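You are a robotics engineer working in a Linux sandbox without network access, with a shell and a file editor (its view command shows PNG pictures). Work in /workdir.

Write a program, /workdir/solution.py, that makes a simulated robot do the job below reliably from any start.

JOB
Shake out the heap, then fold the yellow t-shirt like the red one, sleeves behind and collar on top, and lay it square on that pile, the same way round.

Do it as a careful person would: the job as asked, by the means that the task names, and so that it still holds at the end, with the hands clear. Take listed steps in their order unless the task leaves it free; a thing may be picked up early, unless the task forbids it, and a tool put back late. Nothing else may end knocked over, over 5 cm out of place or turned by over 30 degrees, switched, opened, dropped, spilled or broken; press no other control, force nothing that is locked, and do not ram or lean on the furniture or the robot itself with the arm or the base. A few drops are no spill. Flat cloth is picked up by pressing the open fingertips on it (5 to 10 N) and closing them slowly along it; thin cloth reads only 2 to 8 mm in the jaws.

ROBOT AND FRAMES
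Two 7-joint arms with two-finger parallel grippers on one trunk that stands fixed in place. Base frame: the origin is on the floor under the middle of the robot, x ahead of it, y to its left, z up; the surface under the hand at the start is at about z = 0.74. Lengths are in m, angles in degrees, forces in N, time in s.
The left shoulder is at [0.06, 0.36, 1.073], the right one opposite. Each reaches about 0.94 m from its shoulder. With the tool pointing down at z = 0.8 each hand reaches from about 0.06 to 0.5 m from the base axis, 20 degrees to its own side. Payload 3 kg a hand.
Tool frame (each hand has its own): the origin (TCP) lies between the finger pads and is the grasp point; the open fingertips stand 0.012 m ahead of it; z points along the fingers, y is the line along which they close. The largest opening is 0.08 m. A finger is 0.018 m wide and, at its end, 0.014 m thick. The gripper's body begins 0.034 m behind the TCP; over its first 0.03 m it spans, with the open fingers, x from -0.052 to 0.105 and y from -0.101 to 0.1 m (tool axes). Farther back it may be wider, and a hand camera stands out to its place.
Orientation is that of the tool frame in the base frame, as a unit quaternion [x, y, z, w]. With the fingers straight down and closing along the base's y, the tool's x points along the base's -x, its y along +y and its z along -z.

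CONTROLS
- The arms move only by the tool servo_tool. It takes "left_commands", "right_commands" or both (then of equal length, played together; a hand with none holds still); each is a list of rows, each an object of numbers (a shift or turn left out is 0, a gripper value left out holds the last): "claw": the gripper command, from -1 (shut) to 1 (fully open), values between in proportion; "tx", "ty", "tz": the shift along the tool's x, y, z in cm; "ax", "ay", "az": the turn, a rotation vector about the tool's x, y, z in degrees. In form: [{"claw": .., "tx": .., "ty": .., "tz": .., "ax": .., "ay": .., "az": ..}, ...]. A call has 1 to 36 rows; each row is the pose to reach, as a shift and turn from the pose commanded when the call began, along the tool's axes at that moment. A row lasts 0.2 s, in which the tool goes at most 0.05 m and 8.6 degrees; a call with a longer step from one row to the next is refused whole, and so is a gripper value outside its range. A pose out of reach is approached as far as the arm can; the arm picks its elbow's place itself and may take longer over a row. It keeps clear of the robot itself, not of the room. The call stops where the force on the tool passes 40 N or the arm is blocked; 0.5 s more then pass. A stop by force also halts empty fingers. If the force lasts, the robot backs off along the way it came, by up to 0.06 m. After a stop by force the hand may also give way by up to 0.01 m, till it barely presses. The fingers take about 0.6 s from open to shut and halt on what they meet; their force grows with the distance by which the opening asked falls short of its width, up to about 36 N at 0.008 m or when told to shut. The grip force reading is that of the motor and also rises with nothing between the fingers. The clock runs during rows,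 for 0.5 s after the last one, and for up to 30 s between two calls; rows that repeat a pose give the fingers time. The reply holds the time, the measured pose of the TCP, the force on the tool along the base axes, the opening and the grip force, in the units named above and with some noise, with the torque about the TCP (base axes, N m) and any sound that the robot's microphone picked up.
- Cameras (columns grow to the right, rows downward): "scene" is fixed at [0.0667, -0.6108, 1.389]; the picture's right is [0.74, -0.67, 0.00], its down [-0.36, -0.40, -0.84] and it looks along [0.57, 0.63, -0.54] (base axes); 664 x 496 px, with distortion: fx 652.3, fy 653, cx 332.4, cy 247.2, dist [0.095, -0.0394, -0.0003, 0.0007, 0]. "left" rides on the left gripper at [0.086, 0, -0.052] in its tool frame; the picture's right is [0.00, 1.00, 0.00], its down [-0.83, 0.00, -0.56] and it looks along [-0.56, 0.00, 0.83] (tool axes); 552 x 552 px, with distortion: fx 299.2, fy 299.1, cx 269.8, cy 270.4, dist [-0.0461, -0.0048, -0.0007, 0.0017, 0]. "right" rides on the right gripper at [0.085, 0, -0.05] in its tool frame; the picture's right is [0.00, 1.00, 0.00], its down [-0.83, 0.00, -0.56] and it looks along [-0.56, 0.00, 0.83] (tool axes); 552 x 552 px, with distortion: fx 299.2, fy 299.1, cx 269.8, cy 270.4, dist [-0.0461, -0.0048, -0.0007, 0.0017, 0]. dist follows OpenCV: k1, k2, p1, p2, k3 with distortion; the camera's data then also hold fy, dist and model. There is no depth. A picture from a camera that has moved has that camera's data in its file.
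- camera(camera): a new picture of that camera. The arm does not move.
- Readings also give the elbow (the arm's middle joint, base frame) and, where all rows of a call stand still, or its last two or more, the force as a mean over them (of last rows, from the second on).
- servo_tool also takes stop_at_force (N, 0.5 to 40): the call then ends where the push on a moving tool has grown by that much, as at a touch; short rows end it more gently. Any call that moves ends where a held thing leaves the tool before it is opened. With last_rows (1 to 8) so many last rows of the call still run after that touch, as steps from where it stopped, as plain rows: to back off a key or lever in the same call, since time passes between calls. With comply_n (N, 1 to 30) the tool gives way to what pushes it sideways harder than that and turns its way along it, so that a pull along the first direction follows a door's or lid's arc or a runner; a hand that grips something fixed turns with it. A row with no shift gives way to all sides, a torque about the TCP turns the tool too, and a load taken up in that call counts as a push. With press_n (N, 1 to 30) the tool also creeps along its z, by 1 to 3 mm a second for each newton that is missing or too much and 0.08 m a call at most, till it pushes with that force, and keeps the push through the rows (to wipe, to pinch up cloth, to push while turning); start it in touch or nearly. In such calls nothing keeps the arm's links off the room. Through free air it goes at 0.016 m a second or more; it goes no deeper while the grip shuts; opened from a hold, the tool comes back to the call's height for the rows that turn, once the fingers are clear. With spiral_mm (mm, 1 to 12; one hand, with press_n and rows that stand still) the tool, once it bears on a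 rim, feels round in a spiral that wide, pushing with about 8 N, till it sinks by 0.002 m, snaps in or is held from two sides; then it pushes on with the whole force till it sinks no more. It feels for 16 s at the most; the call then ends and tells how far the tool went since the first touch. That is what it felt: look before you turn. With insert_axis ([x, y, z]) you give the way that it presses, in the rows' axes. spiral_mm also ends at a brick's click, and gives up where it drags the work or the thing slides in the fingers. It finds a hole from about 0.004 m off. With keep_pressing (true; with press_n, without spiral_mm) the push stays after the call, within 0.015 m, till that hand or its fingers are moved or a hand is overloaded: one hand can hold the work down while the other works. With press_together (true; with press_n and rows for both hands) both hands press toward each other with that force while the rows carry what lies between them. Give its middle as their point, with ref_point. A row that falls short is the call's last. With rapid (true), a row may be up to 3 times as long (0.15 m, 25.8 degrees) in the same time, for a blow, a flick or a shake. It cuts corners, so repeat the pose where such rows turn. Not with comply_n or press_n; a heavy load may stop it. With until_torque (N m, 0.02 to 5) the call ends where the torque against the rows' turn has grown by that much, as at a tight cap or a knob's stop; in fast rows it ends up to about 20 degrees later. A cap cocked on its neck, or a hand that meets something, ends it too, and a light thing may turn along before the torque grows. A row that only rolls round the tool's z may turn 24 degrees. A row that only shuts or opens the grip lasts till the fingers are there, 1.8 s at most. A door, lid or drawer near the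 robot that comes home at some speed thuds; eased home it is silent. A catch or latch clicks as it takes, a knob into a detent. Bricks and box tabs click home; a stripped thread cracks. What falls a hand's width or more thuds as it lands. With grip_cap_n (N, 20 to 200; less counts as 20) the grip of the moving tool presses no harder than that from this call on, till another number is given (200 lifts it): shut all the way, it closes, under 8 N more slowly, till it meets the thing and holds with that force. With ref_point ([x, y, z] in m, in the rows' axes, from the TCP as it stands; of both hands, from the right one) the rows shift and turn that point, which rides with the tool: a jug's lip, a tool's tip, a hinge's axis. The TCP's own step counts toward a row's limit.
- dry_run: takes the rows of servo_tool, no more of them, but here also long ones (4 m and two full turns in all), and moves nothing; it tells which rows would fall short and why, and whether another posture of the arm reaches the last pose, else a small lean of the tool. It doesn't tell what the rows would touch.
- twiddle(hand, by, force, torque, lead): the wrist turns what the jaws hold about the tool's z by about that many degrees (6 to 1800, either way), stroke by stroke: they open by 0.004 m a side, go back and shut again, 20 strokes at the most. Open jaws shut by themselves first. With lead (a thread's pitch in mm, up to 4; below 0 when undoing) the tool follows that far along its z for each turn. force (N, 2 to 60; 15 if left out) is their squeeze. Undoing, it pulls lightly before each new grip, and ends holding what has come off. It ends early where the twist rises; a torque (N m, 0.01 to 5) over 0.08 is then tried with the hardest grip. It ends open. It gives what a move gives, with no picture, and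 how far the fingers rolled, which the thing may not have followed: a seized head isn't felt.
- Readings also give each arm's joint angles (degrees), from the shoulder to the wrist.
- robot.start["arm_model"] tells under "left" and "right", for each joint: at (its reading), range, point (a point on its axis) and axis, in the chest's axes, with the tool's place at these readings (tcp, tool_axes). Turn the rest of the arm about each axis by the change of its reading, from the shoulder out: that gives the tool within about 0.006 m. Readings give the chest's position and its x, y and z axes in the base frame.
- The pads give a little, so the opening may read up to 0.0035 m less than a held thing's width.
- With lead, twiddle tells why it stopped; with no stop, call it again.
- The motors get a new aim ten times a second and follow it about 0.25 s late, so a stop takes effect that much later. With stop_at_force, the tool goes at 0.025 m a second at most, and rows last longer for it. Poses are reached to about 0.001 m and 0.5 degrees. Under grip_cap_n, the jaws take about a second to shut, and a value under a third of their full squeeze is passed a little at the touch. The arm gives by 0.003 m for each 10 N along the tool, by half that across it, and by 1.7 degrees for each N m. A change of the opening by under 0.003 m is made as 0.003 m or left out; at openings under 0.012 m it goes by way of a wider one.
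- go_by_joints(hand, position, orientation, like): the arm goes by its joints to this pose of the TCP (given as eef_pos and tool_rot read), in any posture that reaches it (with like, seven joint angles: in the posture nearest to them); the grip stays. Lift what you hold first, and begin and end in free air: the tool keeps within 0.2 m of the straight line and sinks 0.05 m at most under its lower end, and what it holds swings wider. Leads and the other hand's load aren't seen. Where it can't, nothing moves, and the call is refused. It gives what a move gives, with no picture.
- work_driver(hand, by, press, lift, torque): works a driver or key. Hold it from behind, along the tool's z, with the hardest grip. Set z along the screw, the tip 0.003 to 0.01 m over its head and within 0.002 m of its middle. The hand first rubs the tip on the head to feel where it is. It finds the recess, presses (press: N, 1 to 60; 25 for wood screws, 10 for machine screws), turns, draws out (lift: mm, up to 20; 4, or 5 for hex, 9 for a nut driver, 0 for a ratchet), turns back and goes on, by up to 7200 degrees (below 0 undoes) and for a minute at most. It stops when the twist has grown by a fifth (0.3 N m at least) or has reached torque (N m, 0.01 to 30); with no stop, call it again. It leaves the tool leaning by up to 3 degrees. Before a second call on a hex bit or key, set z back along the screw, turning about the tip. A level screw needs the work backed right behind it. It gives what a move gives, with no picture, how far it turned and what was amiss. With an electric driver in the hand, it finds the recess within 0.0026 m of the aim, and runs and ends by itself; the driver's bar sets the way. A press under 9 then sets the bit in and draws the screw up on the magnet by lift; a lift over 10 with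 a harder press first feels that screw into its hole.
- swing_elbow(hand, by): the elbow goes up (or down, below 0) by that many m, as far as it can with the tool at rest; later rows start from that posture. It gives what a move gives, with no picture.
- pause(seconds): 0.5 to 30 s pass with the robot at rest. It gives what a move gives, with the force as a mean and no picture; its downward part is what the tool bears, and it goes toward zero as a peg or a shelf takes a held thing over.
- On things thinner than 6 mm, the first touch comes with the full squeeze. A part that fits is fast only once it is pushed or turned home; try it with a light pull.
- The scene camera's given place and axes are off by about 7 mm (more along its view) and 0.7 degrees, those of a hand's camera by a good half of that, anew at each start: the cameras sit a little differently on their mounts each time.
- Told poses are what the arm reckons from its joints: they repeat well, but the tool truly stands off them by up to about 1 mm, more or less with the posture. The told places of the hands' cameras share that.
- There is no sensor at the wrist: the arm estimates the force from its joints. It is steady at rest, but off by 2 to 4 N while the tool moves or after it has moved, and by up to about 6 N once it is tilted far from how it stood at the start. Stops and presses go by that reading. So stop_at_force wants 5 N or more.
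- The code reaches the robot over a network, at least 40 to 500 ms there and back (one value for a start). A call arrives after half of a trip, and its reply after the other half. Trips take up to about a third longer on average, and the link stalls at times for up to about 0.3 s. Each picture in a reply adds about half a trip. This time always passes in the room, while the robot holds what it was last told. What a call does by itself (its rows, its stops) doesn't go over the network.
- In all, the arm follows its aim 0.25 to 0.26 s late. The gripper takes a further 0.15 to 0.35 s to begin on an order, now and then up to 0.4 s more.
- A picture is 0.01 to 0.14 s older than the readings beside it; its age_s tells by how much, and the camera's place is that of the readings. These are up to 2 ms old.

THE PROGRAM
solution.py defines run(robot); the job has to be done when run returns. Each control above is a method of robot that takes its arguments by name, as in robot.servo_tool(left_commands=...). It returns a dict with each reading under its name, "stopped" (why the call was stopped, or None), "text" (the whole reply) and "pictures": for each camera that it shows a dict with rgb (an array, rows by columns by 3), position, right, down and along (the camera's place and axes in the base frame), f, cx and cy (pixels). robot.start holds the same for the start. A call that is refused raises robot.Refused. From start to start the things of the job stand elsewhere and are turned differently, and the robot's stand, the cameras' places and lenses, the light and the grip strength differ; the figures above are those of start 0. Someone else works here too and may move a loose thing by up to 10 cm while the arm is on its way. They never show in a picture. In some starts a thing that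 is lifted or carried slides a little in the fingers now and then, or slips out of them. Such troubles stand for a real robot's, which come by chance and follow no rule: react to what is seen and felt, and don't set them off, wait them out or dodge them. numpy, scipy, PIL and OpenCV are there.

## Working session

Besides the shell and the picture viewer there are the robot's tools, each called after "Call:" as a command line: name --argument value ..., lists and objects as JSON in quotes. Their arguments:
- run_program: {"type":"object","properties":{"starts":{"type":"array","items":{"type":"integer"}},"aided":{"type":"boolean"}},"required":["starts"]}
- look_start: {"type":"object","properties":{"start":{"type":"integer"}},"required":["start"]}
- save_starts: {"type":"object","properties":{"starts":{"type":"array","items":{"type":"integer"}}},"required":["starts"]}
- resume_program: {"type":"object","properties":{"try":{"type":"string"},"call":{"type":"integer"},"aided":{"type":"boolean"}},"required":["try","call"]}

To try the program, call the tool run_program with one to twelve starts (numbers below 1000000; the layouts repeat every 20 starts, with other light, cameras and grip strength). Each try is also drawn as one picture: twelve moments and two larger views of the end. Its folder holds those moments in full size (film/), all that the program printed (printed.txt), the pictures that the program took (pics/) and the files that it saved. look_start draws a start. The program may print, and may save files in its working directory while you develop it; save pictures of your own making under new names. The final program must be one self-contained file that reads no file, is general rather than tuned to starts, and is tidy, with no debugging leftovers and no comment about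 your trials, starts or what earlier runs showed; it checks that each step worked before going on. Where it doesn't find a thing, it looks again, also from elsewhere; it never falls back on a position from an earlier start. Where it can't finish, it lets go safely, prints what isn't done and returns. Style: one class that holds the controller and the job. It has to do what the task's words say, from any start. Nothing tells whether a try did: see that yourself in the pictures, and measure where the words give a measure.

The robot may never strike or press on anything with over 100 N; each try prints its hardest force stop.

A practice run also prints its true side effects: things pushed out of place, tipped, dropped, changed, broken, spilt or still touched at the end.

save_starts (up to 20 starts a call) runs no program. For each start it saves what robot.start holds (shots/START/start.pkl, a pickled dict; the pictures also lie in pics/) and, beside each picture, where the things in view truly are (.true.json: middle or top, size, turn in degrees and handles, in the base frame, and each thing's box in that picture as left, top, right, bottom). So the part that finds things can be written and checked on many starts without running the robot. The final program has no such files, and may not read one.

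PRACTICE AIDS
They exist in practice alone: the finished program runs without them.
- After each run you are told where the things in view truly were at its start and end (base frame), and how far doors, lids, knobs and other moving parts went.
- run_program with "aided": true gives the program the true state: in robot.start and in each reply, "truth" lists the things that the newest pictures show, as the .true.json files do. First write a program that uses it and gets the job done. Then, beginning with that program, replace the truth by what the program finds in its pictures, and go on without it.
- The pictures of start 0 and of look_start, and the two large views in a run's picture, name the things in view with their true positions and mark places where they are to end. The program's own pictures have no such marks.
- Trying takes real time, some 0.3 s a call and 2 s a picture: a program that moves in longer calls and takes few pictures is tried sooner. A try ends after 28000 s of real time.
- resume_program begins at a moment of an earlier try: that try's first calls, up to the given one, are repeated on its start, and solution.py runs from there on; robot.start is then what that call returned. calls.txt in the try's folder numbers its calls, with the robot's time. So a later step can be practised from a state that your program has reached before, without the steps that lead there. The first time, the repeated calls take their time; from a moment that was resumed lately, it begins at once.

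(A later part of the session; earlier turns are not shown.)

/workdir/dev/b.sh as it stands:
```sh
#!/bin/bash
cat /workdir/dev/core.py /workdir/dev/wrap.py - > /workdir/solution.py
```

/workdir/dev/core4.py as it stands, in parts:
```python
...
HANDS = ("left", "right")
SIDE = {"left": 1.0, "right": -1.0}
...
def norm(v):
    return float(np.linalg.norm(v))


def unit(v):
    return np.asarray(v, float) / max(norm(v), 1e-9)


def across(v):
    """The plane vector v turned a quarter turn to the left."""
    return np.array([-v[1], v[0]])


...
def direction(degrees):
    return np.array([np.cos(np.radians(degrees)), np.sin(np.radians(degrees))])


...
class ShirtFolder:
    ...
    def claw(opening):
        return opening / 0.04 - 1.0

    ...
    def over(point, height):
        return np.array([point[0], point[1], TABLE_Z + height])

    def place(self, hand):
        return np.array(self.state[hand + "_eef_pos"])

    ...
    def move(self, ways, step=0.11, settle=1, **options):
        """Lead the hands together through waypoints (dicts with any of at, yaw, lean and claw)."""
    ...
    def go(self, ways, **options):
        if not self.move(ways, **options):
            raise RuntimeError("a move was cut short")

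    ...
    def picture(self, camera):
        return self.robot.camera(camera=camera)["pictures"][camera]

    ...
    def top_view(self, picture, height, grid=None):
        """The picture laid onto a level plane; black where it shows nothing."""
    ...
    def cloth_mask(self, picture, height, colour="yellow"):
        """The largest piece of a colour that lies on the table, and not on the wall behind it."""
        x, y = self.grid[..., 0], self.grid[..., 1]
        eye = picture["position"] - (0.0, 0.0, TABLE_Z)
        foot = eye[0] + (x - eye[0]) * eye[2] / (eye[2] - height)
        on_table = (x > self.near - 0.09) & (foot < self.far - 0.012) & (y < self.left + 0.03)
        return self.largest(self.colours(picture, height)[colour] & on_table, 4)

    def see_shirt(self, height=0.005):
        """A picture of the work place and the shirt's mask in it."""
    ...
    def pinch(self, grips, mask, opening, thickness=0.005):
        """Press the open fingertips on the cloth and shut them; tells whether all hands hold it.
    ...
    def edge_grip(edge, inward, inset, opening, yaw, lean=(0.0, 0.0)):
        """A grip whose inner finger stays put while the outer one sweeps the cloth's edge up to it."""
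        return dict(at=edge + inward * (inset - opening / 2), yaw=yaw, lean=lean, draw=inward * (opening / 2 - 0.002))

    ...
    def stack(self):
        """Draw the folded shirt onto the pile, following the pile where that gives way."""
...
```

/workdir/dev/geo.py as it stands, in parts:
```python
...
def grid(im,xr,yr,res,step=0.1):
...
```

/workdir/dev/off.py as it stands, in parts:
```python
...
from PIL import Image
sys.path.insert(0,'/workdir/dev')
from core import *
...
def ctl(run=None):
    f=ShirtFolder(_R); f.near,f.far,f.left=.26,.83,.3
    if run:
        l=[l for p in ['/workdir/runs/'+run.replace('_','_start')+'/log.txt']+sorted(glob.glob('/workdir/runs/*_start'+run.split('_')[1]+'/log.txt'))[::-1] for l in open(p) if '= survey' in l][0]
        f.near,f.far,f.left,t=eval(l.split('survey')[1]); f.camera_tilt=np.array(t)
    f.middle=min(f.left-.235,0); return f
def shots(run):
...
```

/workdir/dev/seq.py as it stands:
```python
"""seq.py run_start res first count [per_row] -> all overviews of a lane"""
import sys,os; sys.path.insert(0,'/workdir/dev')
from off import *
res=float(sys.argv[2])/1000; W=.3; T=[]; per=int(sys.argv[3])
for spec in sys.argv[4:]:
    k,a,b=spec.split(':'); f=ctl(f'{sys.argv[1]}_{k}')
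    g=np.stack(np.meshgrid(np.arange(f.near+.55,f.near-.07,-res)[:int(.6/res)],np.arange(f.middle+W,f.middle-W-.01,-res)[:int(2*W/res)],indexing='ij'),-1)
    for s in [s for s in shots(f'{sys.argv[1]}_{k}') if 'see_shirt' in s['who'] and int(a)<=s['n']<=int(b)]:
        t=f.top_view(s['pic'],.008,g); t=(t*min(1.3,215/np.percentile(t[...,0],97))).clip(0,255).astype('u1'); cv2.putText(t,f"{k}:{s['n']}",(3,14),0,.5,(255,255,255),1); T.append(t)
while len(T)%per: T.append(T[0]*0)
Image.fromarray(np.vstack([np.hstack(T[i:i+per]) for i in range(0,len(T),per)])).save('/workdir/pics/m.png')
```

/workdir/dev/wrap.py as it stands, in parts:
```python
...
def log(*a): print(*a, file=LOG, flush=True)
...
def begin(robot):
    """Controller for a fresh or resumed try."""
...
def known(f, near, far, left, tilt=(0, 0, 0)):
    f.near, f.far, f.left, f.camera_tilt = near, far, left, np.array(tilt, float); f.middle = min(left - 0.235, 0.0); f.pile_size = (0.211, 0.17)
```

View /workdir/pics/m.png

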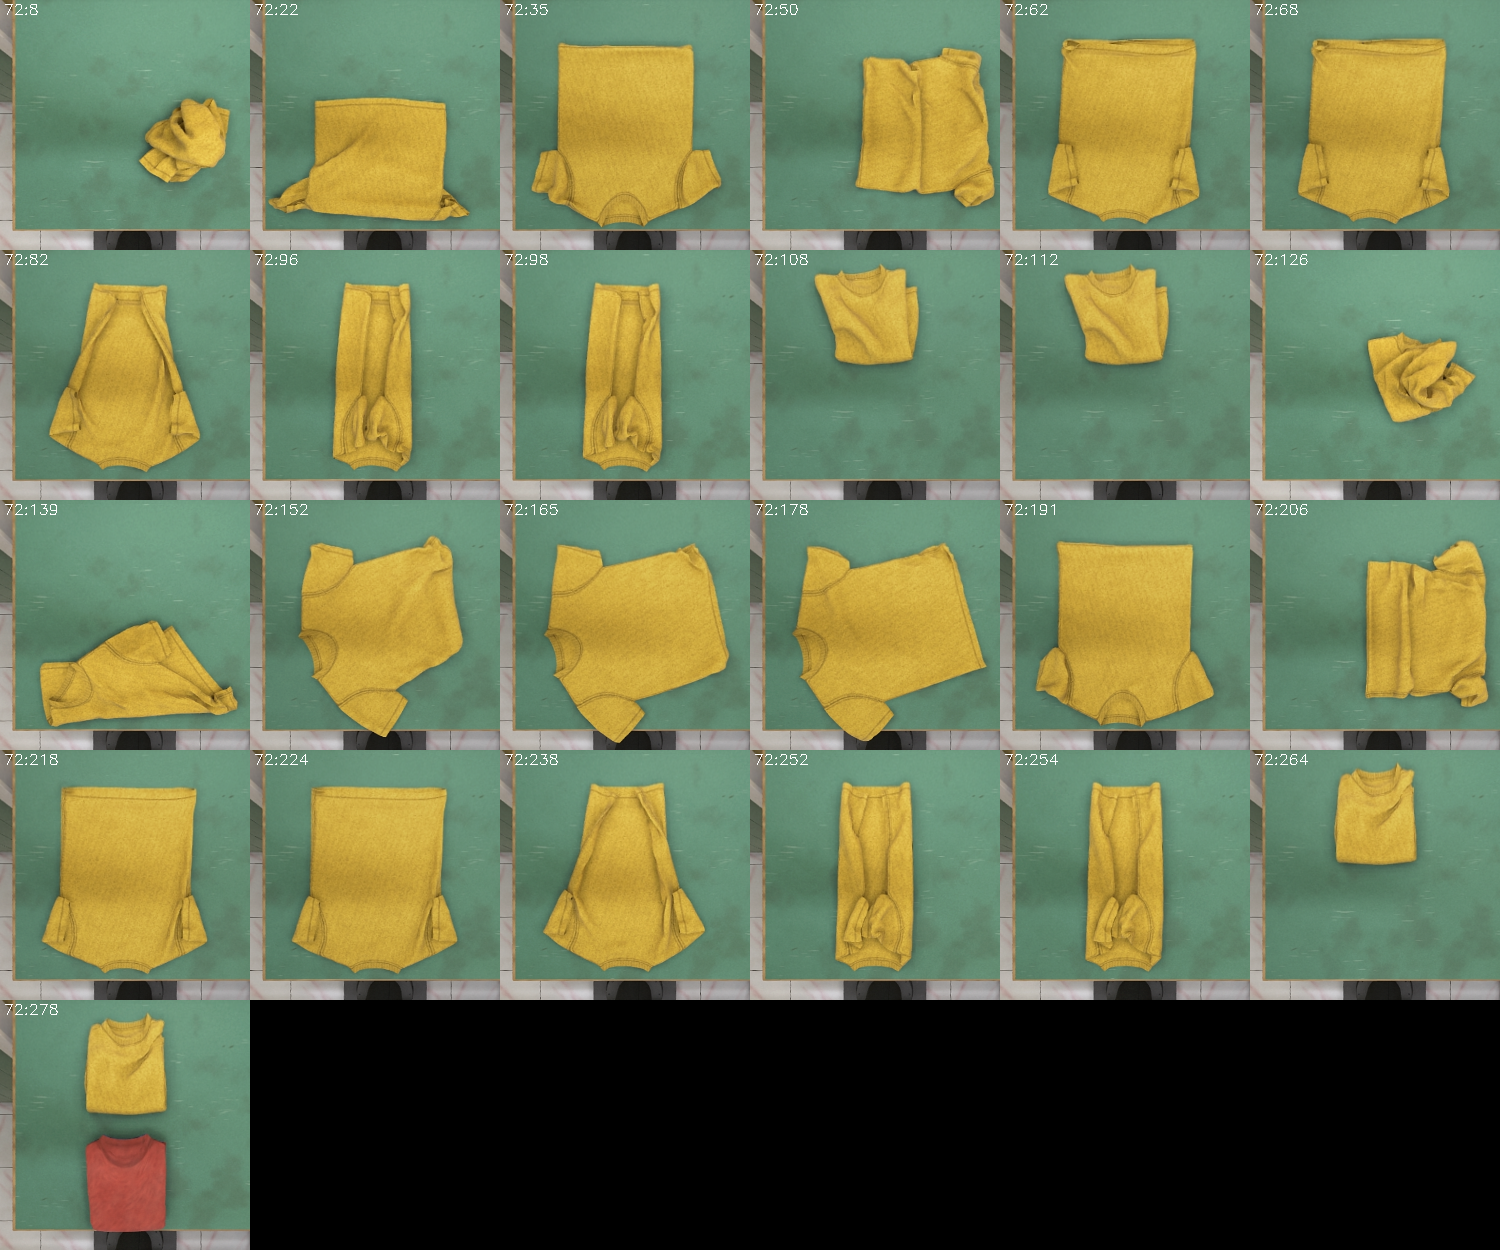

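```bash
cd /workdir && awk '($1>=98 && $1<=108) || ($1>=254 && $1<=264)' runs/029_start72/log.txt | cut -c1-260; for s in 60 61 62 63 64 65 66 67 68 69 70 71 73 74 75 76 77 78 79; do [ -d runs/029_start$s ] && { echo "== $s"; grep -E "flap/fold_across" runs/029_start$s/log.txt | grep -v CAM | cut -c1-220 | tail -4; }; done
```

```text
98 CAM 22 right look/see_shirt/fold_across 0.5 top 0.785 [[0.69, 0.009, 0.751], [0.705, -0.029, 0.756], [0.361, 0.018, 0.763], [0.373, 0.035, 0.745]] [0.295, -0.002, 0.742]
99 get_ready/fold_across t=230.8 r=1410 L[0.5,0.24,0.97] F[0.2,0.2,-0.7] g80.0 j29,-2 R[0.498,-0.239,0.97] F[0.7,-0.1,-0.2] g80.0 j25,-2 
100 get_ready/fold_across t=235.7 r=1414 L[0.501,0.24,0.97] F[0.1,0.9,-0.1] g80.0 j29,-2 R[0.499,-0.24,0.97] F[1.1,0.3,0.7] g80.0 j-82,-51 
101 pinch/flap/fold_across t=238.3 r=1420 L[0.321,0.081,0.772] F[-0.8,0.0,-0.2] g41.0 j39,50 R[0.318,-0.059,0.774] F[0.4,0.0,1.0] g41.0 j-17,-79 
102 CAM 23 left has_moved/pinch/flap 0.51 top 0.785 [[0.69, 0.009, 0.751], [0.705, -0.029, 0.756], [0.361, 0.018, 0.763], [0.373, 0.035, 0.745]] [0.295, -0.002, 0.742]
103 pinch/flap/fold_across t=240.4 r=1437 L[0.321,0.081,0.76] F[0.2,-0.5,0.1] g41.0 j35,52 R[0.318,-0.059,0.76] F[0.3,0.5,1.6] g41.0 j-15,-84 
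104 pinch/flap/fold_across t=245.0 r=1485 L[0.339,0.079,0.756] F[-2.4,0.3,6.0] g2.3 j35,50 R[0.336,-0.059,0.757] F[-1.4,0.7,8.1] g4.1 j-15,-82 
105 flap/fold_across t=249.1 r=1538 L[0.722,0.074,0.77] F[0.0,-1.1,1.2] g2.2 j31,23 R[0.719,-0.073,0.772] F[0.8,1.1,1.3] g4.0 j-15,-50 
106 let_go/flap/fold_across t=251.8 r=1564 L[0.732,0.072,0.89] F[-0.4,-0.7,-0.7] g30.2 j32,20 R[0.732,-0.074,0.892] F[1.0,0.6,0.2] g30.0 j-17,-43 
107 look/see_shirt/fold_across t=255.1 r=1586 L[0.38,0.42,1.1] F[0.2,0.0,-0.5] g79.6 j17,-18 R[0.501,-0.04,1.23] F[0.9,-0.5,-0.2] g80.0 j-25,-2 
108 CAM 24 right look/see_shirt/fold_across 0.31 top 0.792 [[0.689, 0.012, 0.751], [0.706, -0.035, 0.748], [0.645, -0.043, 0.747], [0.704, 0.039, 0.748]] [0.757, 0.033, 0.742]
254 CAM 52 right look/see_shirt/fold_across 0.51 top 0.774 [[0.7, 0.016, 0.746], [0.711, -0.021, 0.75], [0.364, 0.02, 0.759], [0.354, 0.042, 0.767]] [0.294, -0.003, 0.742]
255 get_ready/fold_across t=620.3 r=3366 L[0.499,0.239,0.969] F[1.1,0.7,0.0] g80.0 j23,-2 R[0.502,-0.239,0.971] F[0.8,-0.6,0.6] g80.0 j26,-2 
256 get_ready/fold_across t=624.8 r=3369 L[0.5,0.24,0.969] F[-0.3,0.8,-0.1] g80.0 j23,-2 R[0.5,-0.239,0.97] F[1.0,-0.6,0.4] g80.0 j-82,-50 
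257 pinch/flap/fold_across t=628.0 r=3378 L[0.318,0.075,0.773] F[0.4,0.7,0.1] g41.0 j36,42 R[0.318,-0.066,0.773] F[0.7,-0.1,-0.1] g41.0 j-18,-81 
258 CAM 53 left has_moved/pinch/flap 0.52 top 0.774 [[0.7, 0.016, 0.746], [0.711, -0.021, 0.75], [0.364, 0.02, 0.759], [0.354, 0.042, 0.767]] [0.294, -0.003, 0.742]
259 pinch/flap/fold_across t=630.0 r=3392 L[0.32,0.076,0.761] F[-0.6,0.4,1.1] g41.0 j34,42 R[0.316,-0.064,0.76] F[1.7,0.4,1.6] g41.0 j-16,-85 
260 pinch/flap/fold_across t=634.2 r=3423 L[0.338,0.074,0.757] F[-1.0,0.6,6.9] g3.4 j35,40 R[0.334,-0.064,0.758] F[-0.1,-0.3,5.7] g4.0 j-16,-84 
261 flap/fold_across t=638.1 r=3455 L[0.72,0.074,0.77] F[0.9,-1.2,0.5] g3.4 j28,19 R[0.718,-0.076,0.771] F[0.3,1.3,3.9] g4.0 j-15,-50 
262 let_go/flap/fold_across t=640.7 r=3474 L[0.733,0.073,0.89] F[0.1,-0.5,-0.7] g30.4 j27,16 R[0.731,-0.077,0.89] F[0.5,-0.5,0.2] g30.0 j-18,-45 
263 look/see_shirt/fold_across t=644.2 r=3480 L[0.382,0.421,1.1] F[0.3,0.1,0.4] g79.9 j12,-14 R[0.501,-0.039,1.229] F[0.1,-0.2,0.6] g79.8 j-26,-3 
264 CAM 54 right look/see_shirt/fold_across 0.27 top 0.778 [[0.697, 0.015, 0.746], [0.71, -0.022, 0.749], [0.671, -0.021, 0.747], [0.648, 0.056, 0.749]] [0.759, -0.012, 0.742]
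== 62
76 pinch/flap/fold_across t=145.6 r=1096 L[0.309,0.074,0.76] F[-0.3,2.2,1.2] g41.0 j32,32 R[0.305,-0.066,0.76] F[0.7,0.4,1.4] g41.0 j-15,-88 
77 pinch/flap/fold_across t=149.9 r=1133 L[0.328,0.072,0.757] F[-4.2,1.3,6.9] g4.0 j32,31 R[0.323,-0.065,0.757] F[-3.5,1.2,9.2] g4.5 j-15,-86 
78 flap/fold_across t=153.6 r=1167 L[0.714,0.067,0.772] F[0.5,0.1,2.8] g4.0 j24,13 R[0.711,-0.077,0.771] F[0.3,0.8,1.9] g4.5 j-16,-50 
79 let_go/flap/fold_across t=155.8 r=1186 L[0.735,0.066,0.891] F[0.0,2.4,0.8] g29.9 j23,11 R[0.735,-0.077,0.89] F[1.0,0.8,-0.7] g30.4 j-17,-44 
== 63
251 pinch/flap/fold_across t=500.6 r=2807 L[0.314,0.068,0.76] F[0.1,-0.6,-0.1] g40.9 j34,29 R[0.313,-0.073,0.76] F[2.2,0.3,0.8] g40.9 j-23,-89 
252 pinch/flap/fold_across t=504.5 r=2846 L[0.331,0.067,0.757] F[-3.4,-1.0,11.3] g2.3 j32,27 R[0.33,-0.071,0.757] F[-3.0,-1.1,9.7] g4.4 j-23,-87 
253 flap/fold_across t=508.2 r=2884 L[0.725,0.075,0.77] F[0.0,-1.1,0.4] g2.3 j23,12 R[0.726,-0.076,0.772] F[0.8,-1.3,-0.1] g4.1 j-16,-54 
254 let_go/flap/fold_across t=510.6 r=2906 L[0.735,0.074,0.889] F[-1.1,-0.8,-0.2] g30.4 j22,10 R[0.736,-0.076,0.892] F[1.8,0.0,0.1] g30.1 j-19,-48 
== 66
76 pinch/flap/fold_across t=153.3 r=1080 L[0.306,0.067,0.76] F[-1.2,0.8,0.3] g40.6 j35,45 R[0.309,-0.073,0.76] F[-0.6,0.3,0.3] g41.1 j-21,-89 
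77 pinch/flap/fold_across t=157.2 r=1115 L[0.324,0.066,0.758] F[-5.1,0.7,6.5] g4.4 j36,43 R[0.327,-0.071,0.757] F[-1.8,0.6,5.4] g3.4 j-21,-87 
78 flap/fold_across t=161.5 r=1160 L[0.698,0.08,0.771] F[-1.4,-1.3,2.4] g3.4 j29,21 R[0.702,-0.066,0.772] F[-0.6,2.1,2.2] g3.4 j-16,-53 
79 let_go/flap/fold_across t=163.9 r=1182 L[0.722,0.08,0.891] F[-0.9,0.1,-1.2] g30.4 j30,18 R[0.721,-0.066,0.891] F[-0.1,-0.7,0.5] g30.4 j-19,-46 
== 68
105 pinch/flap/fold_across t=230.6 r=1418 L[0.32,0.039,0.76] F[-0.4,-1.3,-0.1] g40.6 j40,23 R[0.329,-0.102,0.76] F[0.2,0.2,1.2] g41.0 j-33,-91 
106 pinch/flap/fold_across t=234.6 r=1456 L[0.339,0.038,0.758] F[-3.4,-2.0,6.6] g2.0 j38,22 R[0.347,-0.099,0.758] F[-2.7,-0.1,6.7] g4.3 j-32,-89 
107 flap/fold_across t=238.4 r=1508 L[0.716,0.07,0.771] F[-1.3,-0.3,1.3] g2.0 j23,11 R[0.723,-0.076,0.771] F[-1.0,0.4,2.3] g4.3 j-17,-56 
108 let_go/flap/fold_across t=240.9 r=1538 L[0.722,0.071,0.891] F[-0.2,-1.3,-0.6] g30.0 j22,10 R[0.721,-0.074,0.891] F[-0.2,0.2,0.5] g30.4 j-21,-50 
== 69
78 pinch/flap/fold_across t=145.4 r=1031 L[0.304,0.068,0.761] F[-0.6,-0.6,0.6] g40.8 j35,41 R[0.309,-0.072,0.76] F[0.6,0.4,0.4] g40.8 j-21,-89 
79 pinch/flap/fold_across t=149.3 r=1077 L[0.322,0.067,0.757] F[-3.6,-1.2,6.8] g4.4 j34,39 R[0.327,-0.07,0.757] F[-2.9,0.8,6.5] g4.1 j-21,-87 
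80 flap/fold_across t=152.8 r=1115 L[0.707,0.087,0.769] F[-0.5,-2.9,3.6] g4.4 j27,19 R[0.713,-0.061,0.773] F[0.8,1.6,1.9] g4.1 j-15,-53 
81 let_go/flap/fold_across t=155.0 r=1138 L[0.729,0.088,0.887] F[0.0,-0.7,-1.1] g30.6 j27,16 R[0.731,-0.06,0.892] F[0.6,0.7,-0.5] g30.3 j-17,-47 
== 70
103 pinch/flap/fold_across t=206.8 r=1355 L[0.323,0.066,0.76] F[0.2,2.5,-0.1] g41.1 j36,38 R[0.328,-0.073,0.76] F[-1.9,0.6,0.7] g41.1 j-21,-86 
104 pinch/flap/fold_across t=210.7 r=1388 L[0.34,0.066,0.757] F[-0.7,3.0,7.7] g2.7 j36,36 R[0.346,-0.072,0.757] F[-3.0,-1.4,6.1] g3.9 j-22,-83 
105 flap/fold_across t=214.4 r=1428 L[0.711,0.091,0.771] F[0.5,-0.1,1.6] g2.7 j26,19 R[0.718,-0.056,0.774] F[0.0,0.6,0.0] g3.9 j-13,-51 
106 let_go/flap/fold_across t=216.8 r=1455 L[0.723,0.092,0.891] F[1.7,3.3,-1.0] g29.7 j26,15 R[0.723,-0.054,0.893] F[0.5,-0.7,0.2] g29.7 j-17,-46 
== 71
105 pinch/flap/fold_across t=232.6 r=1392 L[0.322,0.054,0.761] F[-1.2,0.8,-0.4] g40.7 j38,36 R[0.33,-0.086,0.76] F[-0.3,-0.3,1.6] g40.9 j-25,-88 
106 pinch/flap/fold_across t=236.6 r=1426 L[0.34,0.055,0.757] F[-3.5,-0.2,5.8] g2.2 j38,35 R[0.348,-0.083,0.757] F[-4.1,-3.0,7.3] g4.4 j-24,-86 
107 flap/fold_across t=240.6 r=1475 L[0.719,0.08,0.77] F[-0.4,0.5,-1.7] g2.2 j26,18 R[0.728,-0.065,0.772] F[-1.1,-1.1,2.0] g4.4 j-14,-52 
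108 let_go/flap/fold_across t=243.8 r=1516 L[0.727,0.082,0.889] F[0.3,1.2,-1.2] g30.4 j27,16 R[0.727,-0.064,0.891] F[0.4,-0.1,0.5] g29.5 j-18,-47 
== 74
78 pinch/flap/fold_across t=150.6 r=1079 L[0.311,0.079,0.761] F[0.9,-1.0,0.8] g41.0 j31,39 R[0.309,-0.062,0.76] F[-0.9,-0.9,0.7] g41.0 j-13,-86 
79 pinch/flap/fold_across t=154.5 r=1113 L[0.328,0.076,0.757] F[-1.4,0.9,7.1] g3.2 j31,38 R[0.326,-0.061,0.757] F[-4.4,-0.9,8.2] g4.0 j-13,-83 
80 flap/fold_across t=158.2 r=1160 L[0.708,0.077,0.771] F[0.0,-0.4,0.8] g2.9 j26,16 R[0.707,-0.07,0.772] F[-0.1,-1.5,1.0] g3.6 j-15,-50 
81 let_go/flap/fold_across t=160.6 r=1181 L[0.729,0.077,0.89] F[-0.9,-1.6,1.3] g29.9 j26,15 R[0.728,-0.071,0.892] F[-0.7,0.2,0.0] g29.5 j-17,-44 
== 75
144 pinch/flap/fold_across t=299.6 r=2056 L[0.334,0.01,0.761] F[2.4,1.2,2.6] g40.6 j41,16 R[0.343,-0.13,0.76] F[-1.0,-0.6,2.8] g40.9 j-40,-92 
145 pinch/flap/fold_across t=304.0 r=2096 L[0.352,0.01,0.757] F[-2.7,1.7,7.9] g4.7 j40,15 R[0.361,-0.127,0.757] F[-2.8,-0.1,8.8] g4.0 j-38,-90 
146 flap/fold_across t=307.9 r=2132 L[0.718,0.035,0.77] F[1.7,-0.3,0.7] g4.7 j24,8 R[0.721,-0.111,0.772] F[-1.0,1.1,4.3] g3.7 j-22,-56 
147 let_go/flap/fold_across t=310.3 r=2153 L[0.72,0.038,0.89] F[1.2,0.7,-0.1] g29.5 j23,7 R[0.72,-0.109,0.891] F[1.0,0.2,1.1] g29.8 j-26,-50 
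== 78
105 pinch/flap/fold_across t=199.8 r=1455 L[0.315,0.075,0.76] F[0.7,0.7,2.1] g41.0 j34,48 R[0.317,-0.065,0.76] F[0.2,-1.7,0.2] g41.0 j-17,-85 
106 pinch/flap/fold_across t=203.6 r=1494 L[0.333,0.074,0.758] F[-2.6,0.1,5.4] g1.9 j37,45 R[0.334,-0.064,0.758] F[-4.2,-0.5,8.6] g4.8 j-17,-83 
107 flap/fold_across t=207.2 r=1537 L[0.715,0.084,0.771] F[2.5,0.8,2.6] g1.9 j29,22 R[0.717,-0.063,0.772] F[-0.8,-1.2,-0.5] g4.5 j-14,-50 
108 let_go/flap/fold_across t=209.6 r=1560 L[0.733,0.084,0.892] F[0.9,0.7,0.1] g30.1 j29,18 R[0.733,-0.063,0.892] F[-0.3,-1.3,-0.1] g29.4 j-16,-45 
== 79
105 pinch/flap/fold_across t=210.5 r=1377 L[0.381,0.045,0.76] F[-0.6,-0.5,1.3] g41.0 j32,12 R[0.378,-0.095,0.76] F[1.5,0.3,2.3] g40.6 j-34,-85 
106 pinch/flap/fold_across t=214.9 r=1413 L[0.4,0.043,0.757] F[0.8,-0.2,8.0] g3.5 j32,11 R[0.396,-0.094,0.757] F[-2.9,1.7,7.8] g4.5 j-33,-83 
107 flap/fold_across t=218.6 r=1451 L[0.772,0.044,0.767] F[-1.0,0.3,2.9] g2.7 j19,3 R[0.773,-0.105,0.772] F[0.5,-0.2,1.7] g4.2 j-14,-53 
108 let_go/flap/fold_across t=221.0 r=1475 L[0.778,0.043,0.888] F[-1.0,-1.5,1.5] g29.8 j20,6 R[0.774,-0.105,0.892] F[0.3,0.5,0.7] g30.2 j-18,-50 
```

```bash
cd /workdir && python dev/seq.py 029 2.4 6 75:0:165 63:0:400
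```

```text
(no output)
```

View /workdir/pics/m.png

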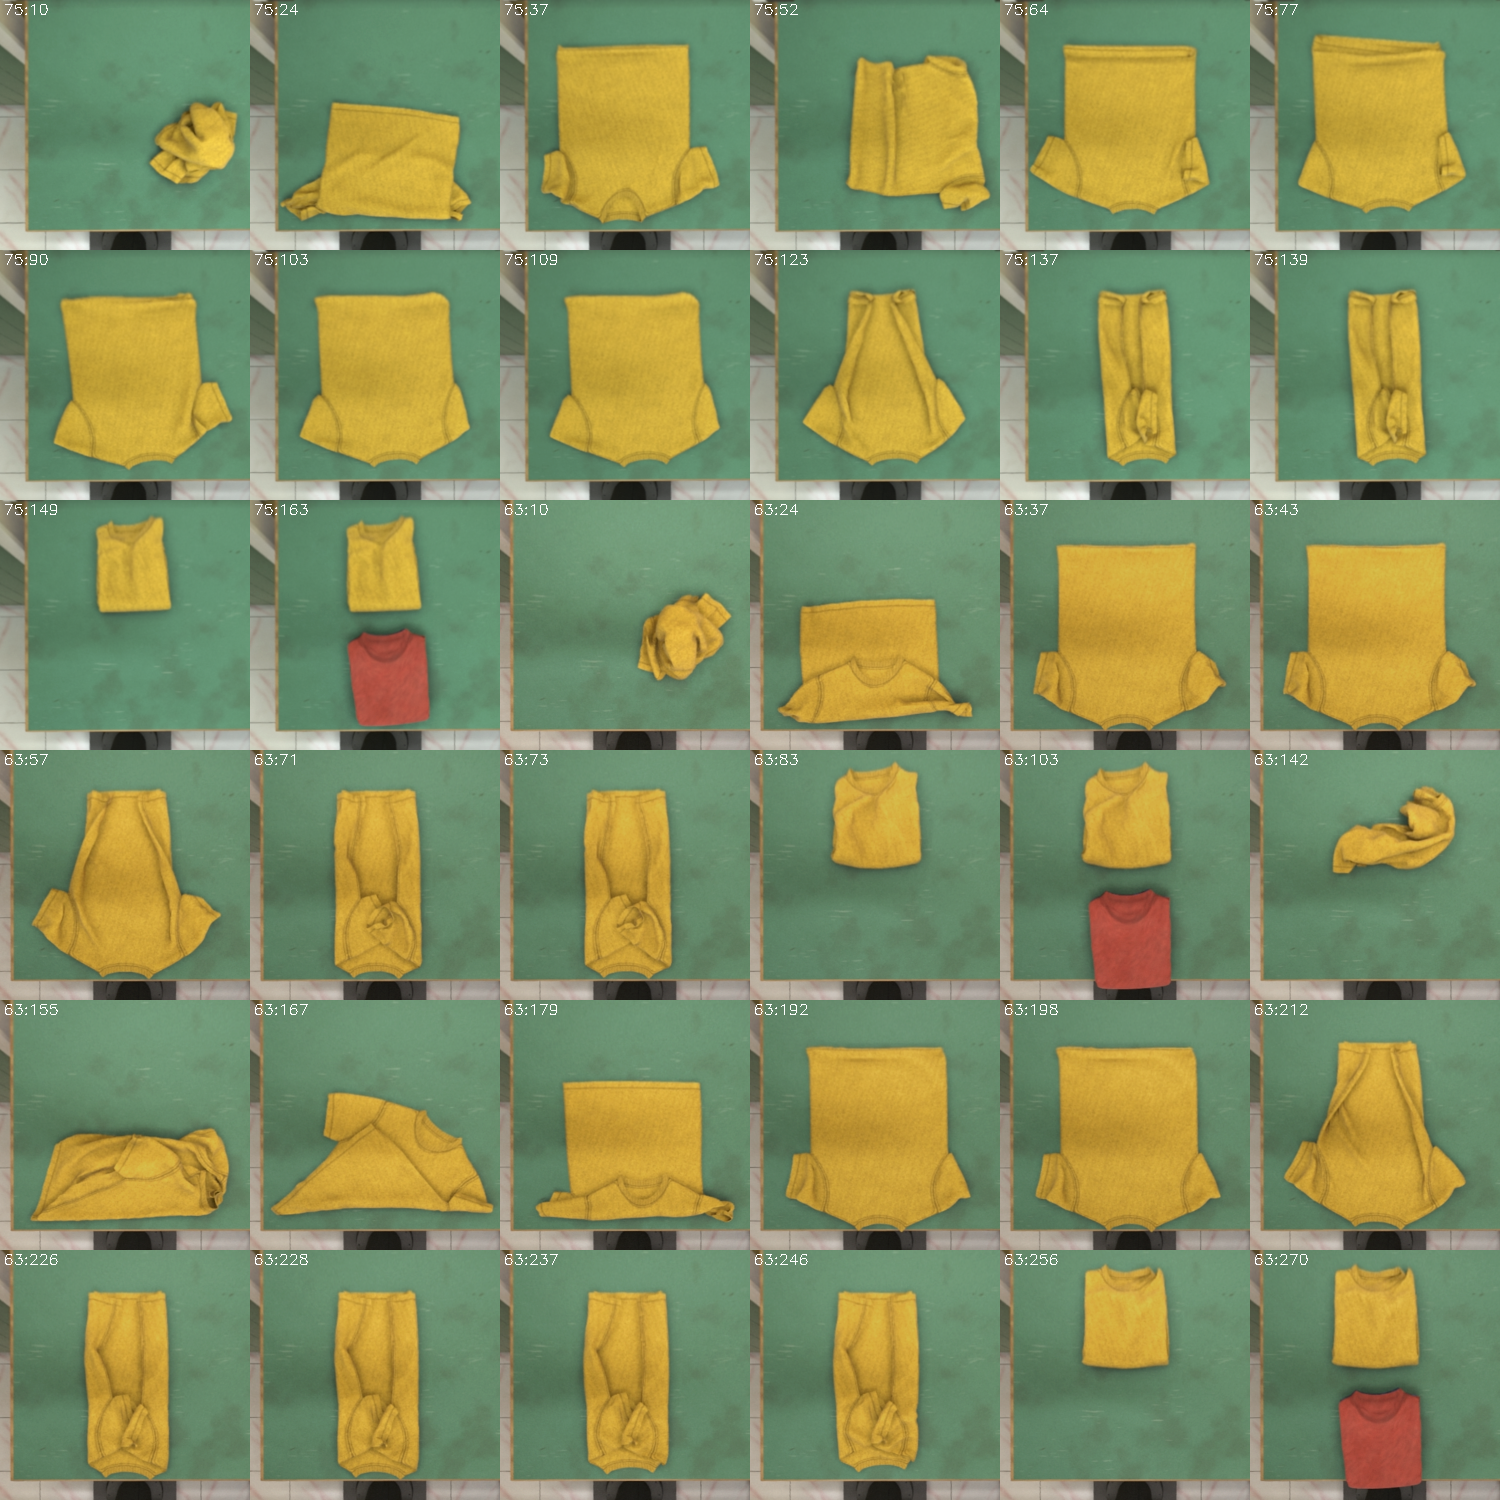

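```bash
cd /workdir && cat > dev/xf.py <<'E'
"""xf.py runs... -> cross fold: gaps and where the neck ended relative to the hands"""
import sys,glob,re,numpy as np
for run in sys.argv[1:]:
  for d in sorted(glob.glob(f'/workdir/runs/{run}_start*'),key=lambda d:int(d.split('start')[1])):
    L=open(d+'/log.txt').read().split('\n')
    for i,l in enumerate(L):
        if re.match(r'\d+ flap/fold_across',l):
            P=lambda l:[np.array(eval(x)) for x in re.findall(r'[LR](\[[^\]]*\])',l)]
            G=lambda l:re.findall(r' g([\d.]+)',l)
            neck=lambda l:np.array(eval(re.findall(r'\[[^\[\]]*\]$',l)[0]))
            try:
                c0=[x for x in L[:i] if ' CAM ' in x][-1]; c1=[x for x in L[i:] if ' CAM ' in x][0]
                a,b,c=P(L[i-1]),P(l),P(L[i+1]); n0,n1=neck(c0),neck(c1)
            except Exception as e: continue
            off0=n0-(a[0]+a[1])/2; off1=n1-(b[0]+b[1])/2
            print(d[-11:].split('/')[-1],l.split()[0],'gaps',G(L[i-1]),G(l),'neck before %4.0f %4.0f after %4.0f %4.0f'%(*(off0[:2]*1000),*(off1[:2]*1000)),'dy %4.0f'%((off1[1]-off0[1])*1000),'wipe %.0f'%((c[0][0]-b[0][0])*1000),'top',re.findall(r'top ([\d.]+)',c1)[0])
E
python dev/xf.py 026 027 029
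cat > /tmp/v.py <<'E'
import sys; sys.path.insert(0,'/workdir/dev')
from off import *
T=[]
for run,ns in (('029_72',(98,108,254,264)),('029_68',(100,110)),('029_63',(73,83))):
    f=ctl(run); S=shots(run)
    for n in ns:
        s=min([s for s in S if 'see_shirt' in s['who']],key=lambda s:abs(s['n']-n))
        m=f.cloth_mask(s['pic'],.012); p=f.grid[m]; c=p.mean(0); 
        if np.ptp(p[:,0])>.35: c[0]=p[:,0].min()+.11
        res=.0008
        g=np.stack(np.meshgrid(c[0]+.15-np.arange(375)*res,c[1]+.15-np.arange(375)*res,indexing='ij'),-1)
        t=f.top_view(s['pic'],.015,g); t=(t*min(1.3,215/np.percentile(t[...,0],97))).clip(0,255).astype('u1'); cv2.putText(t,f"{run}:{s['n']}",(3,14),0,.5,(255,255,255),1); T.append(t)
Image.fromarray(np.vstack([np.hstack(T[:4]),np.hstack(T[4:])])).save('/workdir/pics/m.png')
E
python /tmp/v.py
```

```text
026_start22 78 gaps ['2.8', '4.0'] ['2.4', '4.0'] neck before  -36    6 after   47   12 dy    6 wipe 34 top 0.794
026_start23 80 gaps ['3.8', '4.1'] ['3.8', '4.1'] neck before  -39   -0 after   43    4 dy    5 wipe 30 top 0.78
026_start25 107 gaps ['3.7', '4.0'] ['3.7', '4.0'] neck before  -47   -4 after   41  -10 dy   -7 wipe 0 top 0.781
026_start26 78 gaps ['3.5', '4.6'] ['3.2', '4.6'] neck before  -40   10 after   58   24 dy   14 wipe 28 top 0.778
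026_start27 106 gaps ['4.1', '4.1'] ['3.6', '4.1'] neck before  -42   -6 after   42   -2 dy    4 wipe 27 top 0.781
026_start28 108 gaps ['2.1', '3.7'] ['2.1', '3.7'] neck before  -44   -1 after   40   22 dy   23 wipe 23 top 0.786
026_start29 79 gaps ['4.3', '3.0'] ['4.3', '3.0'] neck before  -40  -10 after   28  -16 dy   -6 wipe 24 top 0.788
026_start30 105 gaps ['4.0', '4.0'] ['4.0', '4.0'] neck before  -42   -5 after   40   -8 dy   -3 wipe 25 top 0.78
026_start31 107 gaps ['4.6', '2.4'] ['3.8', '2.4'] neck before  -43   -4 after   34    0 dy    4 wipe 18 top 0.781
026_start32 105 gaps ['2.6', '3.8'] ['2.6', '3.8'] neck before  -43   -1 after   30   29 dy   30 wipe 22 top 0.785
026_start36 194 gaps ['4.1', '2.9'] ['3.4', '2.6'] neck before  -41   -5 after   31  -10 dy   -6 wipe 33 top 0.782
026_start38 107 gaps ['3.8', '3.8'] ['3.6', '3.8'] neck before  -41   -8 after   33  -17 dy   -9 wipe 13 top 0.775
027_start40 77 gaps ['4.1', '4.1'] ['3.8', '3.8'] neck before  -35  -10 after   31  -12 dy   -3 wipe 19 top 0.778
027_start41 77 gaps ['4.1', '2.7'] ['3.8', '2.7'] neck before  -39  -10 after   26  -11 dy   -1 wipe 21 top 0.78
027_start44 77 gaps ['2.6', '4.8'] ['2.6', '4.4'] neck before  -39    3 after   44   10 dy    8 wipe 18 top 0.78
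027_start45 107 gaps ['3.8', '2.6'] ['3.8', '2.6'] neck before  -43   -8 after   42  -10 dy   -2 wipe 6 top 0.781
027_start47 105 gaps ['2.4', '4.5'] ['2.2', '4.5'] neck before  -45   -3 after   46   -2 dy    0 wipe 8 top 0.778
027_start48 122 gaps ['3.4', '3.0'] ['3.4', '3.0'] neck before  -42   -2 after   43   -6 dy   -3 wipe 21 top 0.775
027_start53 77 gaps ['3.1', '4.2'] ['2.9', '4.2'] neck before  -39   -3 after   48   -3 dy    0 wipe 23 top 0.784
027_start54 170 gaps ['4.4', '4.6'] ['4.1', '4.4'] neck before  -37   -4 after   29   -7 dy   -3 wipe 21 top 0.786
027_start55 107 gaps ['3.4', '4.2'] ['3.4', '4.2'] neck before  -40    2 after   46    4 dy    3 wipe 13 top 0.782
027_start56 104 gaps ['2.2', '4.2'] ['2.2', '4.2'] neck before  -42   -7 after   37  -10 dy   -2 wipe 10 top 0.778
027_start57 77 gaps ['3.1', '4.7'] ['3.0', '4.5'] neck before  -39    0 after   45   25 dy   25 wipe 29 top 0.777
027_start59 120 gaps ['2.6', '2.9'] ['2.6', '2.9'] neck before  -42    2 after   27    3 dy    1 wipe 3 top 0.779
029_start62 78 gaps ['4.0', '4.5'] ['4.0', '4.5'] neck before  -38   -5 after   33   -7 dy   -2 wipe 21 top 0.776
029_start63 80 gaps ['3.2', '3.9'] ['3.0', '3.7'] neck before  -36    1 after   47    5 dy    4 wipe 24 top 0.798
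029_start63 253 gaps ['2.3', '4.4'] ['2.3', '4.1'] neck before  -34  -13 after   27   -4 dy    9 wipe 10 top 0.78
029_start66 78 gaps ['4.4', '3.4'] ['3.4', '3.4'] neck before  -38    3 after   34   -2 dy   -5 wipe 24 top 0.774
029_start68 107 gaps ['2.0', '4.3'] ['2.0', '4.3'] neck before  -40   -5 after   36   15 dy   19 wipe 6 top 0.782
029_start69 80 gaps ['4.4', '4.1'] ['4.4', '4.1'] neck before  -37    4 after   39    6 dy    3 wipe 22 top 0.779
029_start70 105 gaps ['2.7', '3.9'] ['2.7', '3.9'] neck before  -42   -1 after   48    6 dy    7 wipe 12 top 0.781
029_start71 107 gaps ['2.2', '4.4'] ['2.2', '4.4'] neck before  -43    2 after   42   26 dy   24 wipe 8 top 0.785
029_start72 105 gaps ['2.3', '4.1'] ['2.2', '4.0'] neck before  -43  -12 after   37   32 dy   45 wipe 10 top 0.792
029_start72 261 gaps ['3.4', '4.0'] ['3.4', '4.0'] neck before  -42   -8 after   40  -11 dy   -3 wipe 13 top 0.778
029_start74 80 gaps ['3.2', '4.0'] ['2.9', '3.6'] neck before  -40   -4 after    3  -13 dy   -9 wipe 21 top 0.791
029_start75 146 gaps ['4.7', '4.0'] ['4.7', '3.7'] neck before  -43  -10 after   47   -1 dy    8 wipe 2 top 0.778
029_start78 107 gaps ['1.9', '4.8'] ['1.9', '4.5'] neck before  -37   -1 after   42    5 dy    6 wipe 18 top 0.782
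029_start79 107 gaps ['3.5', '4.5'] ['2.7', '4.2'] neck before  -45   -0 after   33   20 dy   21 wipe 6 top 0.785
```

View /workdir/pics/m.png

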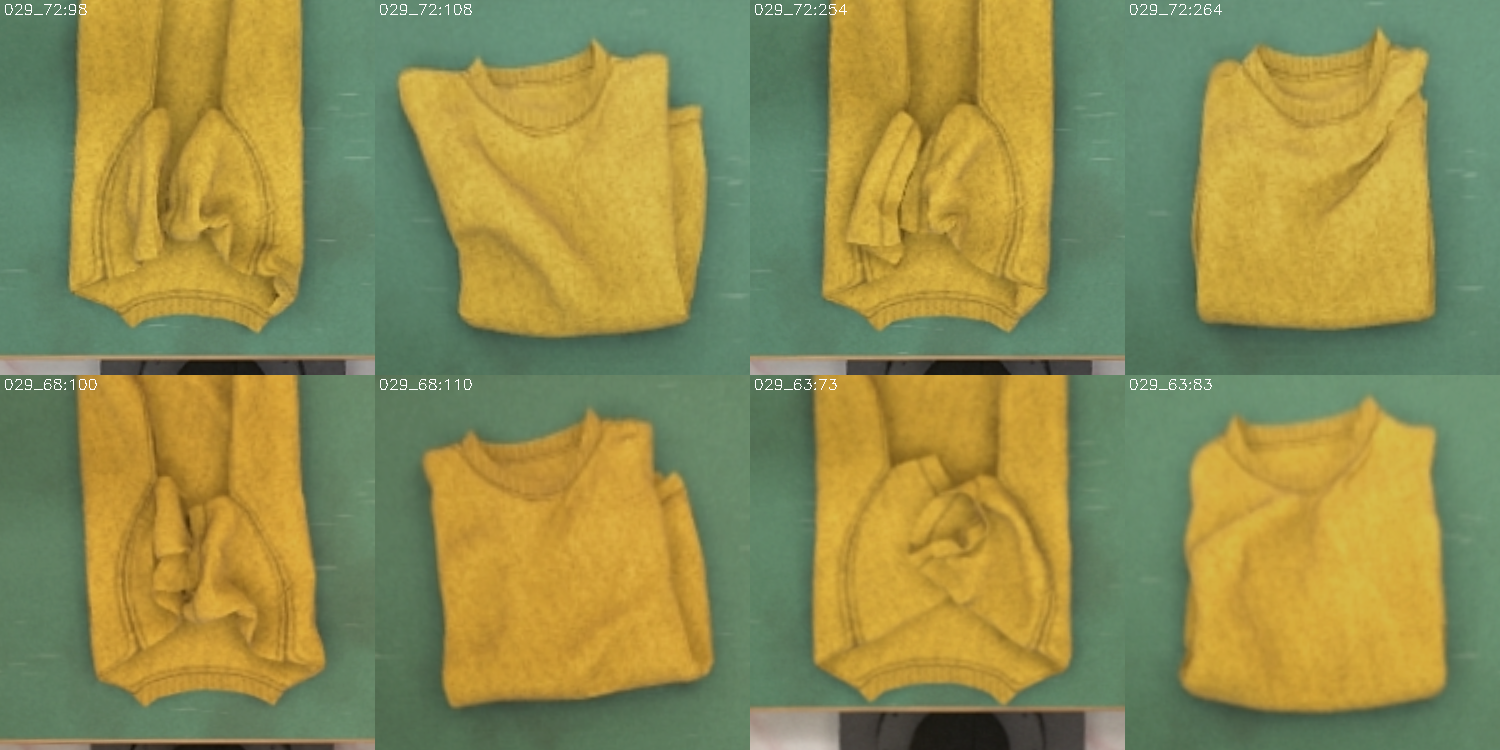

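```bash
cd /workdir
dev/b.sh <<'E'
def run(robot):
    px, f = begin(robot); known(f, 0.261, 0.843, 0.269, (-0.008, -0.006, 0))
    strip = dict(centre=np.array([0.51, 0.006]), heading=-1.334, length=0.443)
    f.has_moved = lambda *a: False
    def pics(*c):
        for x in c or ('left', 'right', 'scene'): f.picture(x)
    axis = direction(strip["heading"]); neck = strip["centre"] - strip["length"] / 2 * axis
    folds = {h: (neck + 0.015 * axis + SIDE[h] * 0.07 * across(axis), neck + (2 * 0.203 + 0.044) * axis + SIDE[h] * 0.073 * across(axis), strip["heading"] - SIDE[h] * 90.0) for h in HANDS}
    inset, rise, end, lean, thickness = 0.036, 0.6, 0.018, 8.0, 0.008
    opening = inset + 0.005
    ways, grips = {}, {}
    for hand, (edge, target, yaw) in folds.items():
        way, radius = unit(target - edge), norm(target - edge) / 2 - inset
        grips[hand] = f.edge_grip(edge, way, inset, opening, yaw, (0.0, -SIDE[hand] * lean))
        ways[hand] = [dict(at=f.over((edge + target) / 2 - way * radius * direction(angle)[0], 0.016 + end * angle / 180 + rise * radius * direction(angle)[1]), lean=grips[hand]["lean"]) for angle in range(30, 181, 30)]
    f.pinch(grips, None, opening, thickness); pics()
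    f.go({h: w[:3] for h, w in ways.items()}, step=0.045); pics()
    f.go({h: w[3:] for h, w in ways.items()}, step=0.045); pics()
    log('lean', f.lean)
    base = {h: f.place(h) for h in HANDS}; wipe = 0.04 * way
    for path in (((0, 0.001), (0, 0.002), (0, 0.003), (0.5, 0.003), (1, 0.008)), ((1, 0.05),), ((1, 0.12),)):
        f.move({h: [dict(at=base[h] + np.r_[share * wipe, rise], claw=f.claw(0.03)) for share, rise in path] for h in HANDS}, step=0.048, settle=0); pics()
    f.see_shirt()
E
```

```text
(no output)
```

Call:
resume_program --try "029_start72" --call 100 --aided true

```text
start 72: the program ran to its end; ended at 269 s after 28 calls; force stops 0; side effects: none; picture: runs/030_start72/film.png
truly, at the start (base frame, m): yellow t-shirt middle [0.474, -0.149, 0.772], its own corners (two of the hem, then the upper outer ends) [[0.553, -0.144, 0.741], [0.481, -0.154, 0.741], [0.425, -0.051, 0.741], [0.529, -0.226, 0.741]], the middle of its top edge [0.39, -0.127, 0.745], 20% lying open; folded red t-shirt middle [0.448, -0.468, 0.771], turned -93.0 degrees; folded blue t-shirt middle [0.458, -0.468, 0.75], turned -96.0 degrees; green washing tub middle [0.726, -0.511, 0.782], turned -88.0 degrees
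truly, at the end (base frame, m): yellow t-shirt middle [0.63, -0.002, 0.755], its own corners (two of the hem, then the upper outer ends) [[0.687, 0.012, 0.752], [0.701, -0.034, 0.748], [0.641, -0.027, 0.745], [0.643, 0.022, 0.748]], the middle of its top edge [0.743, -0.01, 0.742], 28% lying open; light switch rocker middle [0.834, 0.1, 1.193], turned to 7.0 degrees (shut -7.0, open 7.0)
truly, parts that move: light switch rocker turns from -7 (shut) to 7 (open) degrees: 7 at the start, 7 to 7 on the way, 7 at the end
```

```bash
cd /workdir; grep -v CAM runs/030_start72/log.txt | cut -c1-220; ls runs/030_start72/pics | tr '\n' ' '; cat dev/mont.py
```

```text
1 pinch t=238.3 r=5 L[0.321,0.081,0.772] F[-0.3,0.6,0.1] g41.0 j38,52 R[0.318,-0.06,0.774] F[0.1,0.1,1.2] g41.0 j-17,-80 
2 pinch t=239.8 r=12 L[0.32,0.08,0.761] F[0.0,0.6,-0.3] g41.0 j35,54 R[0.317,-0.059,0.76] F[0.7,-0.9,1.8] g41.0 j-14,-84 
3 pinch t=244.4 r=43 L[0.338,0.079,0.756] F[-2.7,0.6,7.2] g2.1 j38,51 R[0.335,-0.058,0.757] F[-1.7,-1.5,9.2] g4.1 j-14,-82 
7  t=248.8 r=77 L[0.524,0.079,0.871] F[0.2,-0.5,-0.3] g2.0 j42,21 R[0.521,-0.066,0.871] F[0.5,0.6,0.1] g4.0 j-35,-48 
11  t=253.2 r=139 L[0.704,0.074,0.773] F[-0.8,0.0,0.0] g2.0 j31,24 R[0.7,-0.071,0.774] F[0.5,0.1,1.8] g4.1 j-16,-50 
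lean {'left': array([-0.01757992, -8.18833667]), 'right': array([-0.0331341 ,  8.27570213])}
15  t=256.8 r=183 L[0.731,0.073,0.78] F[-0.8,0.3,-0.7] g30.0 j30,22 R[0.732,-0.072,0.782] F[0.9,1.0,0.0] g30.1 j-13,-48 
19  t=259.8 r=213 L[0.732,0.072,0.824] F[-0.4,0.7,0.7] g30.0 j31,23 R[0.732,-0.073,0.825] F[1.9,0.4,0.8] g30.1 j-15,-46 
23  t=262.8 r=229 L[0.733,0.073,0.892] F[0.4,-0.3,-0.6] g30.0 j32,21 R[0.732,-0.072,0.894] F[0.8,0.5,-0.6] g30.1 j-17,-44 
27 look/see_shirt t=267.9 r=238 L[0.38,0.419,1.102] F[0.0,0.5,-0.3] g80.0 j17,-18 R[0.501,-0.041,1.23] F[0.6,0.2,-0.3] g79.6 j-25,-2 
134_left.json 134_left.png 135_right.json 135_right.png 136_scene.json 136_scene.png 138_left.json 138_left.png 139_right.json 139_right.png 140_scene.json 140_scene.png 142_left.json 142_left.png 143_right.json 143_right.png 144_scene.json 144_scene.png 146_left.json 146_left.png 147_right.json 147_right.png 148_scene.json 148_scene.png 150_left.json 150_left.png 151_right.json 151_right.png 152_scene.json 152_scene.png 154_left.json 154_left.png 155_right.json 155_right.png 156_scene.json 156_scene.png 158_right.json 158_right.png import sys,glob,os
from PIL import Image,ImageDraw
def mont(files,out,w=552,cols=3):
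    ims=[Image.open(f).convert('RGB') for f in files]
    h=max(int(im.size[1]*w/im.size[0]) for im in ims)
    cols=min(cols,len(ims)); rows=(len(ims)+cols-1)//cols
    M=Image.new('RGB',(w*cols,h*rows))
    for i,(f,im) in enumerate(zip(files,ims)):
        im=im.resize((w,int(im.size[1]*w/im.size[0])),Image.LANCZOS)
        ImageDraw.Draw(im).text((3,3),'/'.join(f.split('/')[-3:]).replace('/pics/',' '),fill=(255,0,255))
        M.paste(im,((i%cols)*w,(i//cols)*h))
    M.save(out)
if __name__=='__main__':
    mont(sys.argv[3:],'/workdir/pics/m.png',int(sys.argv[1]),int(sys.argv[2]))
```

```bash
cd /workdir && cp dev/core.py dev/core4.py; P=runs/030_start72/pics; python dev/mont.py 330 6 $P/{134,138,142,146,150,154}_left.png $P/{135,139,143,147,151,155}_right.png $P/{136,140,144,148,152,156}_scene.png $P/158_right.png
```

```text
(no output)
```

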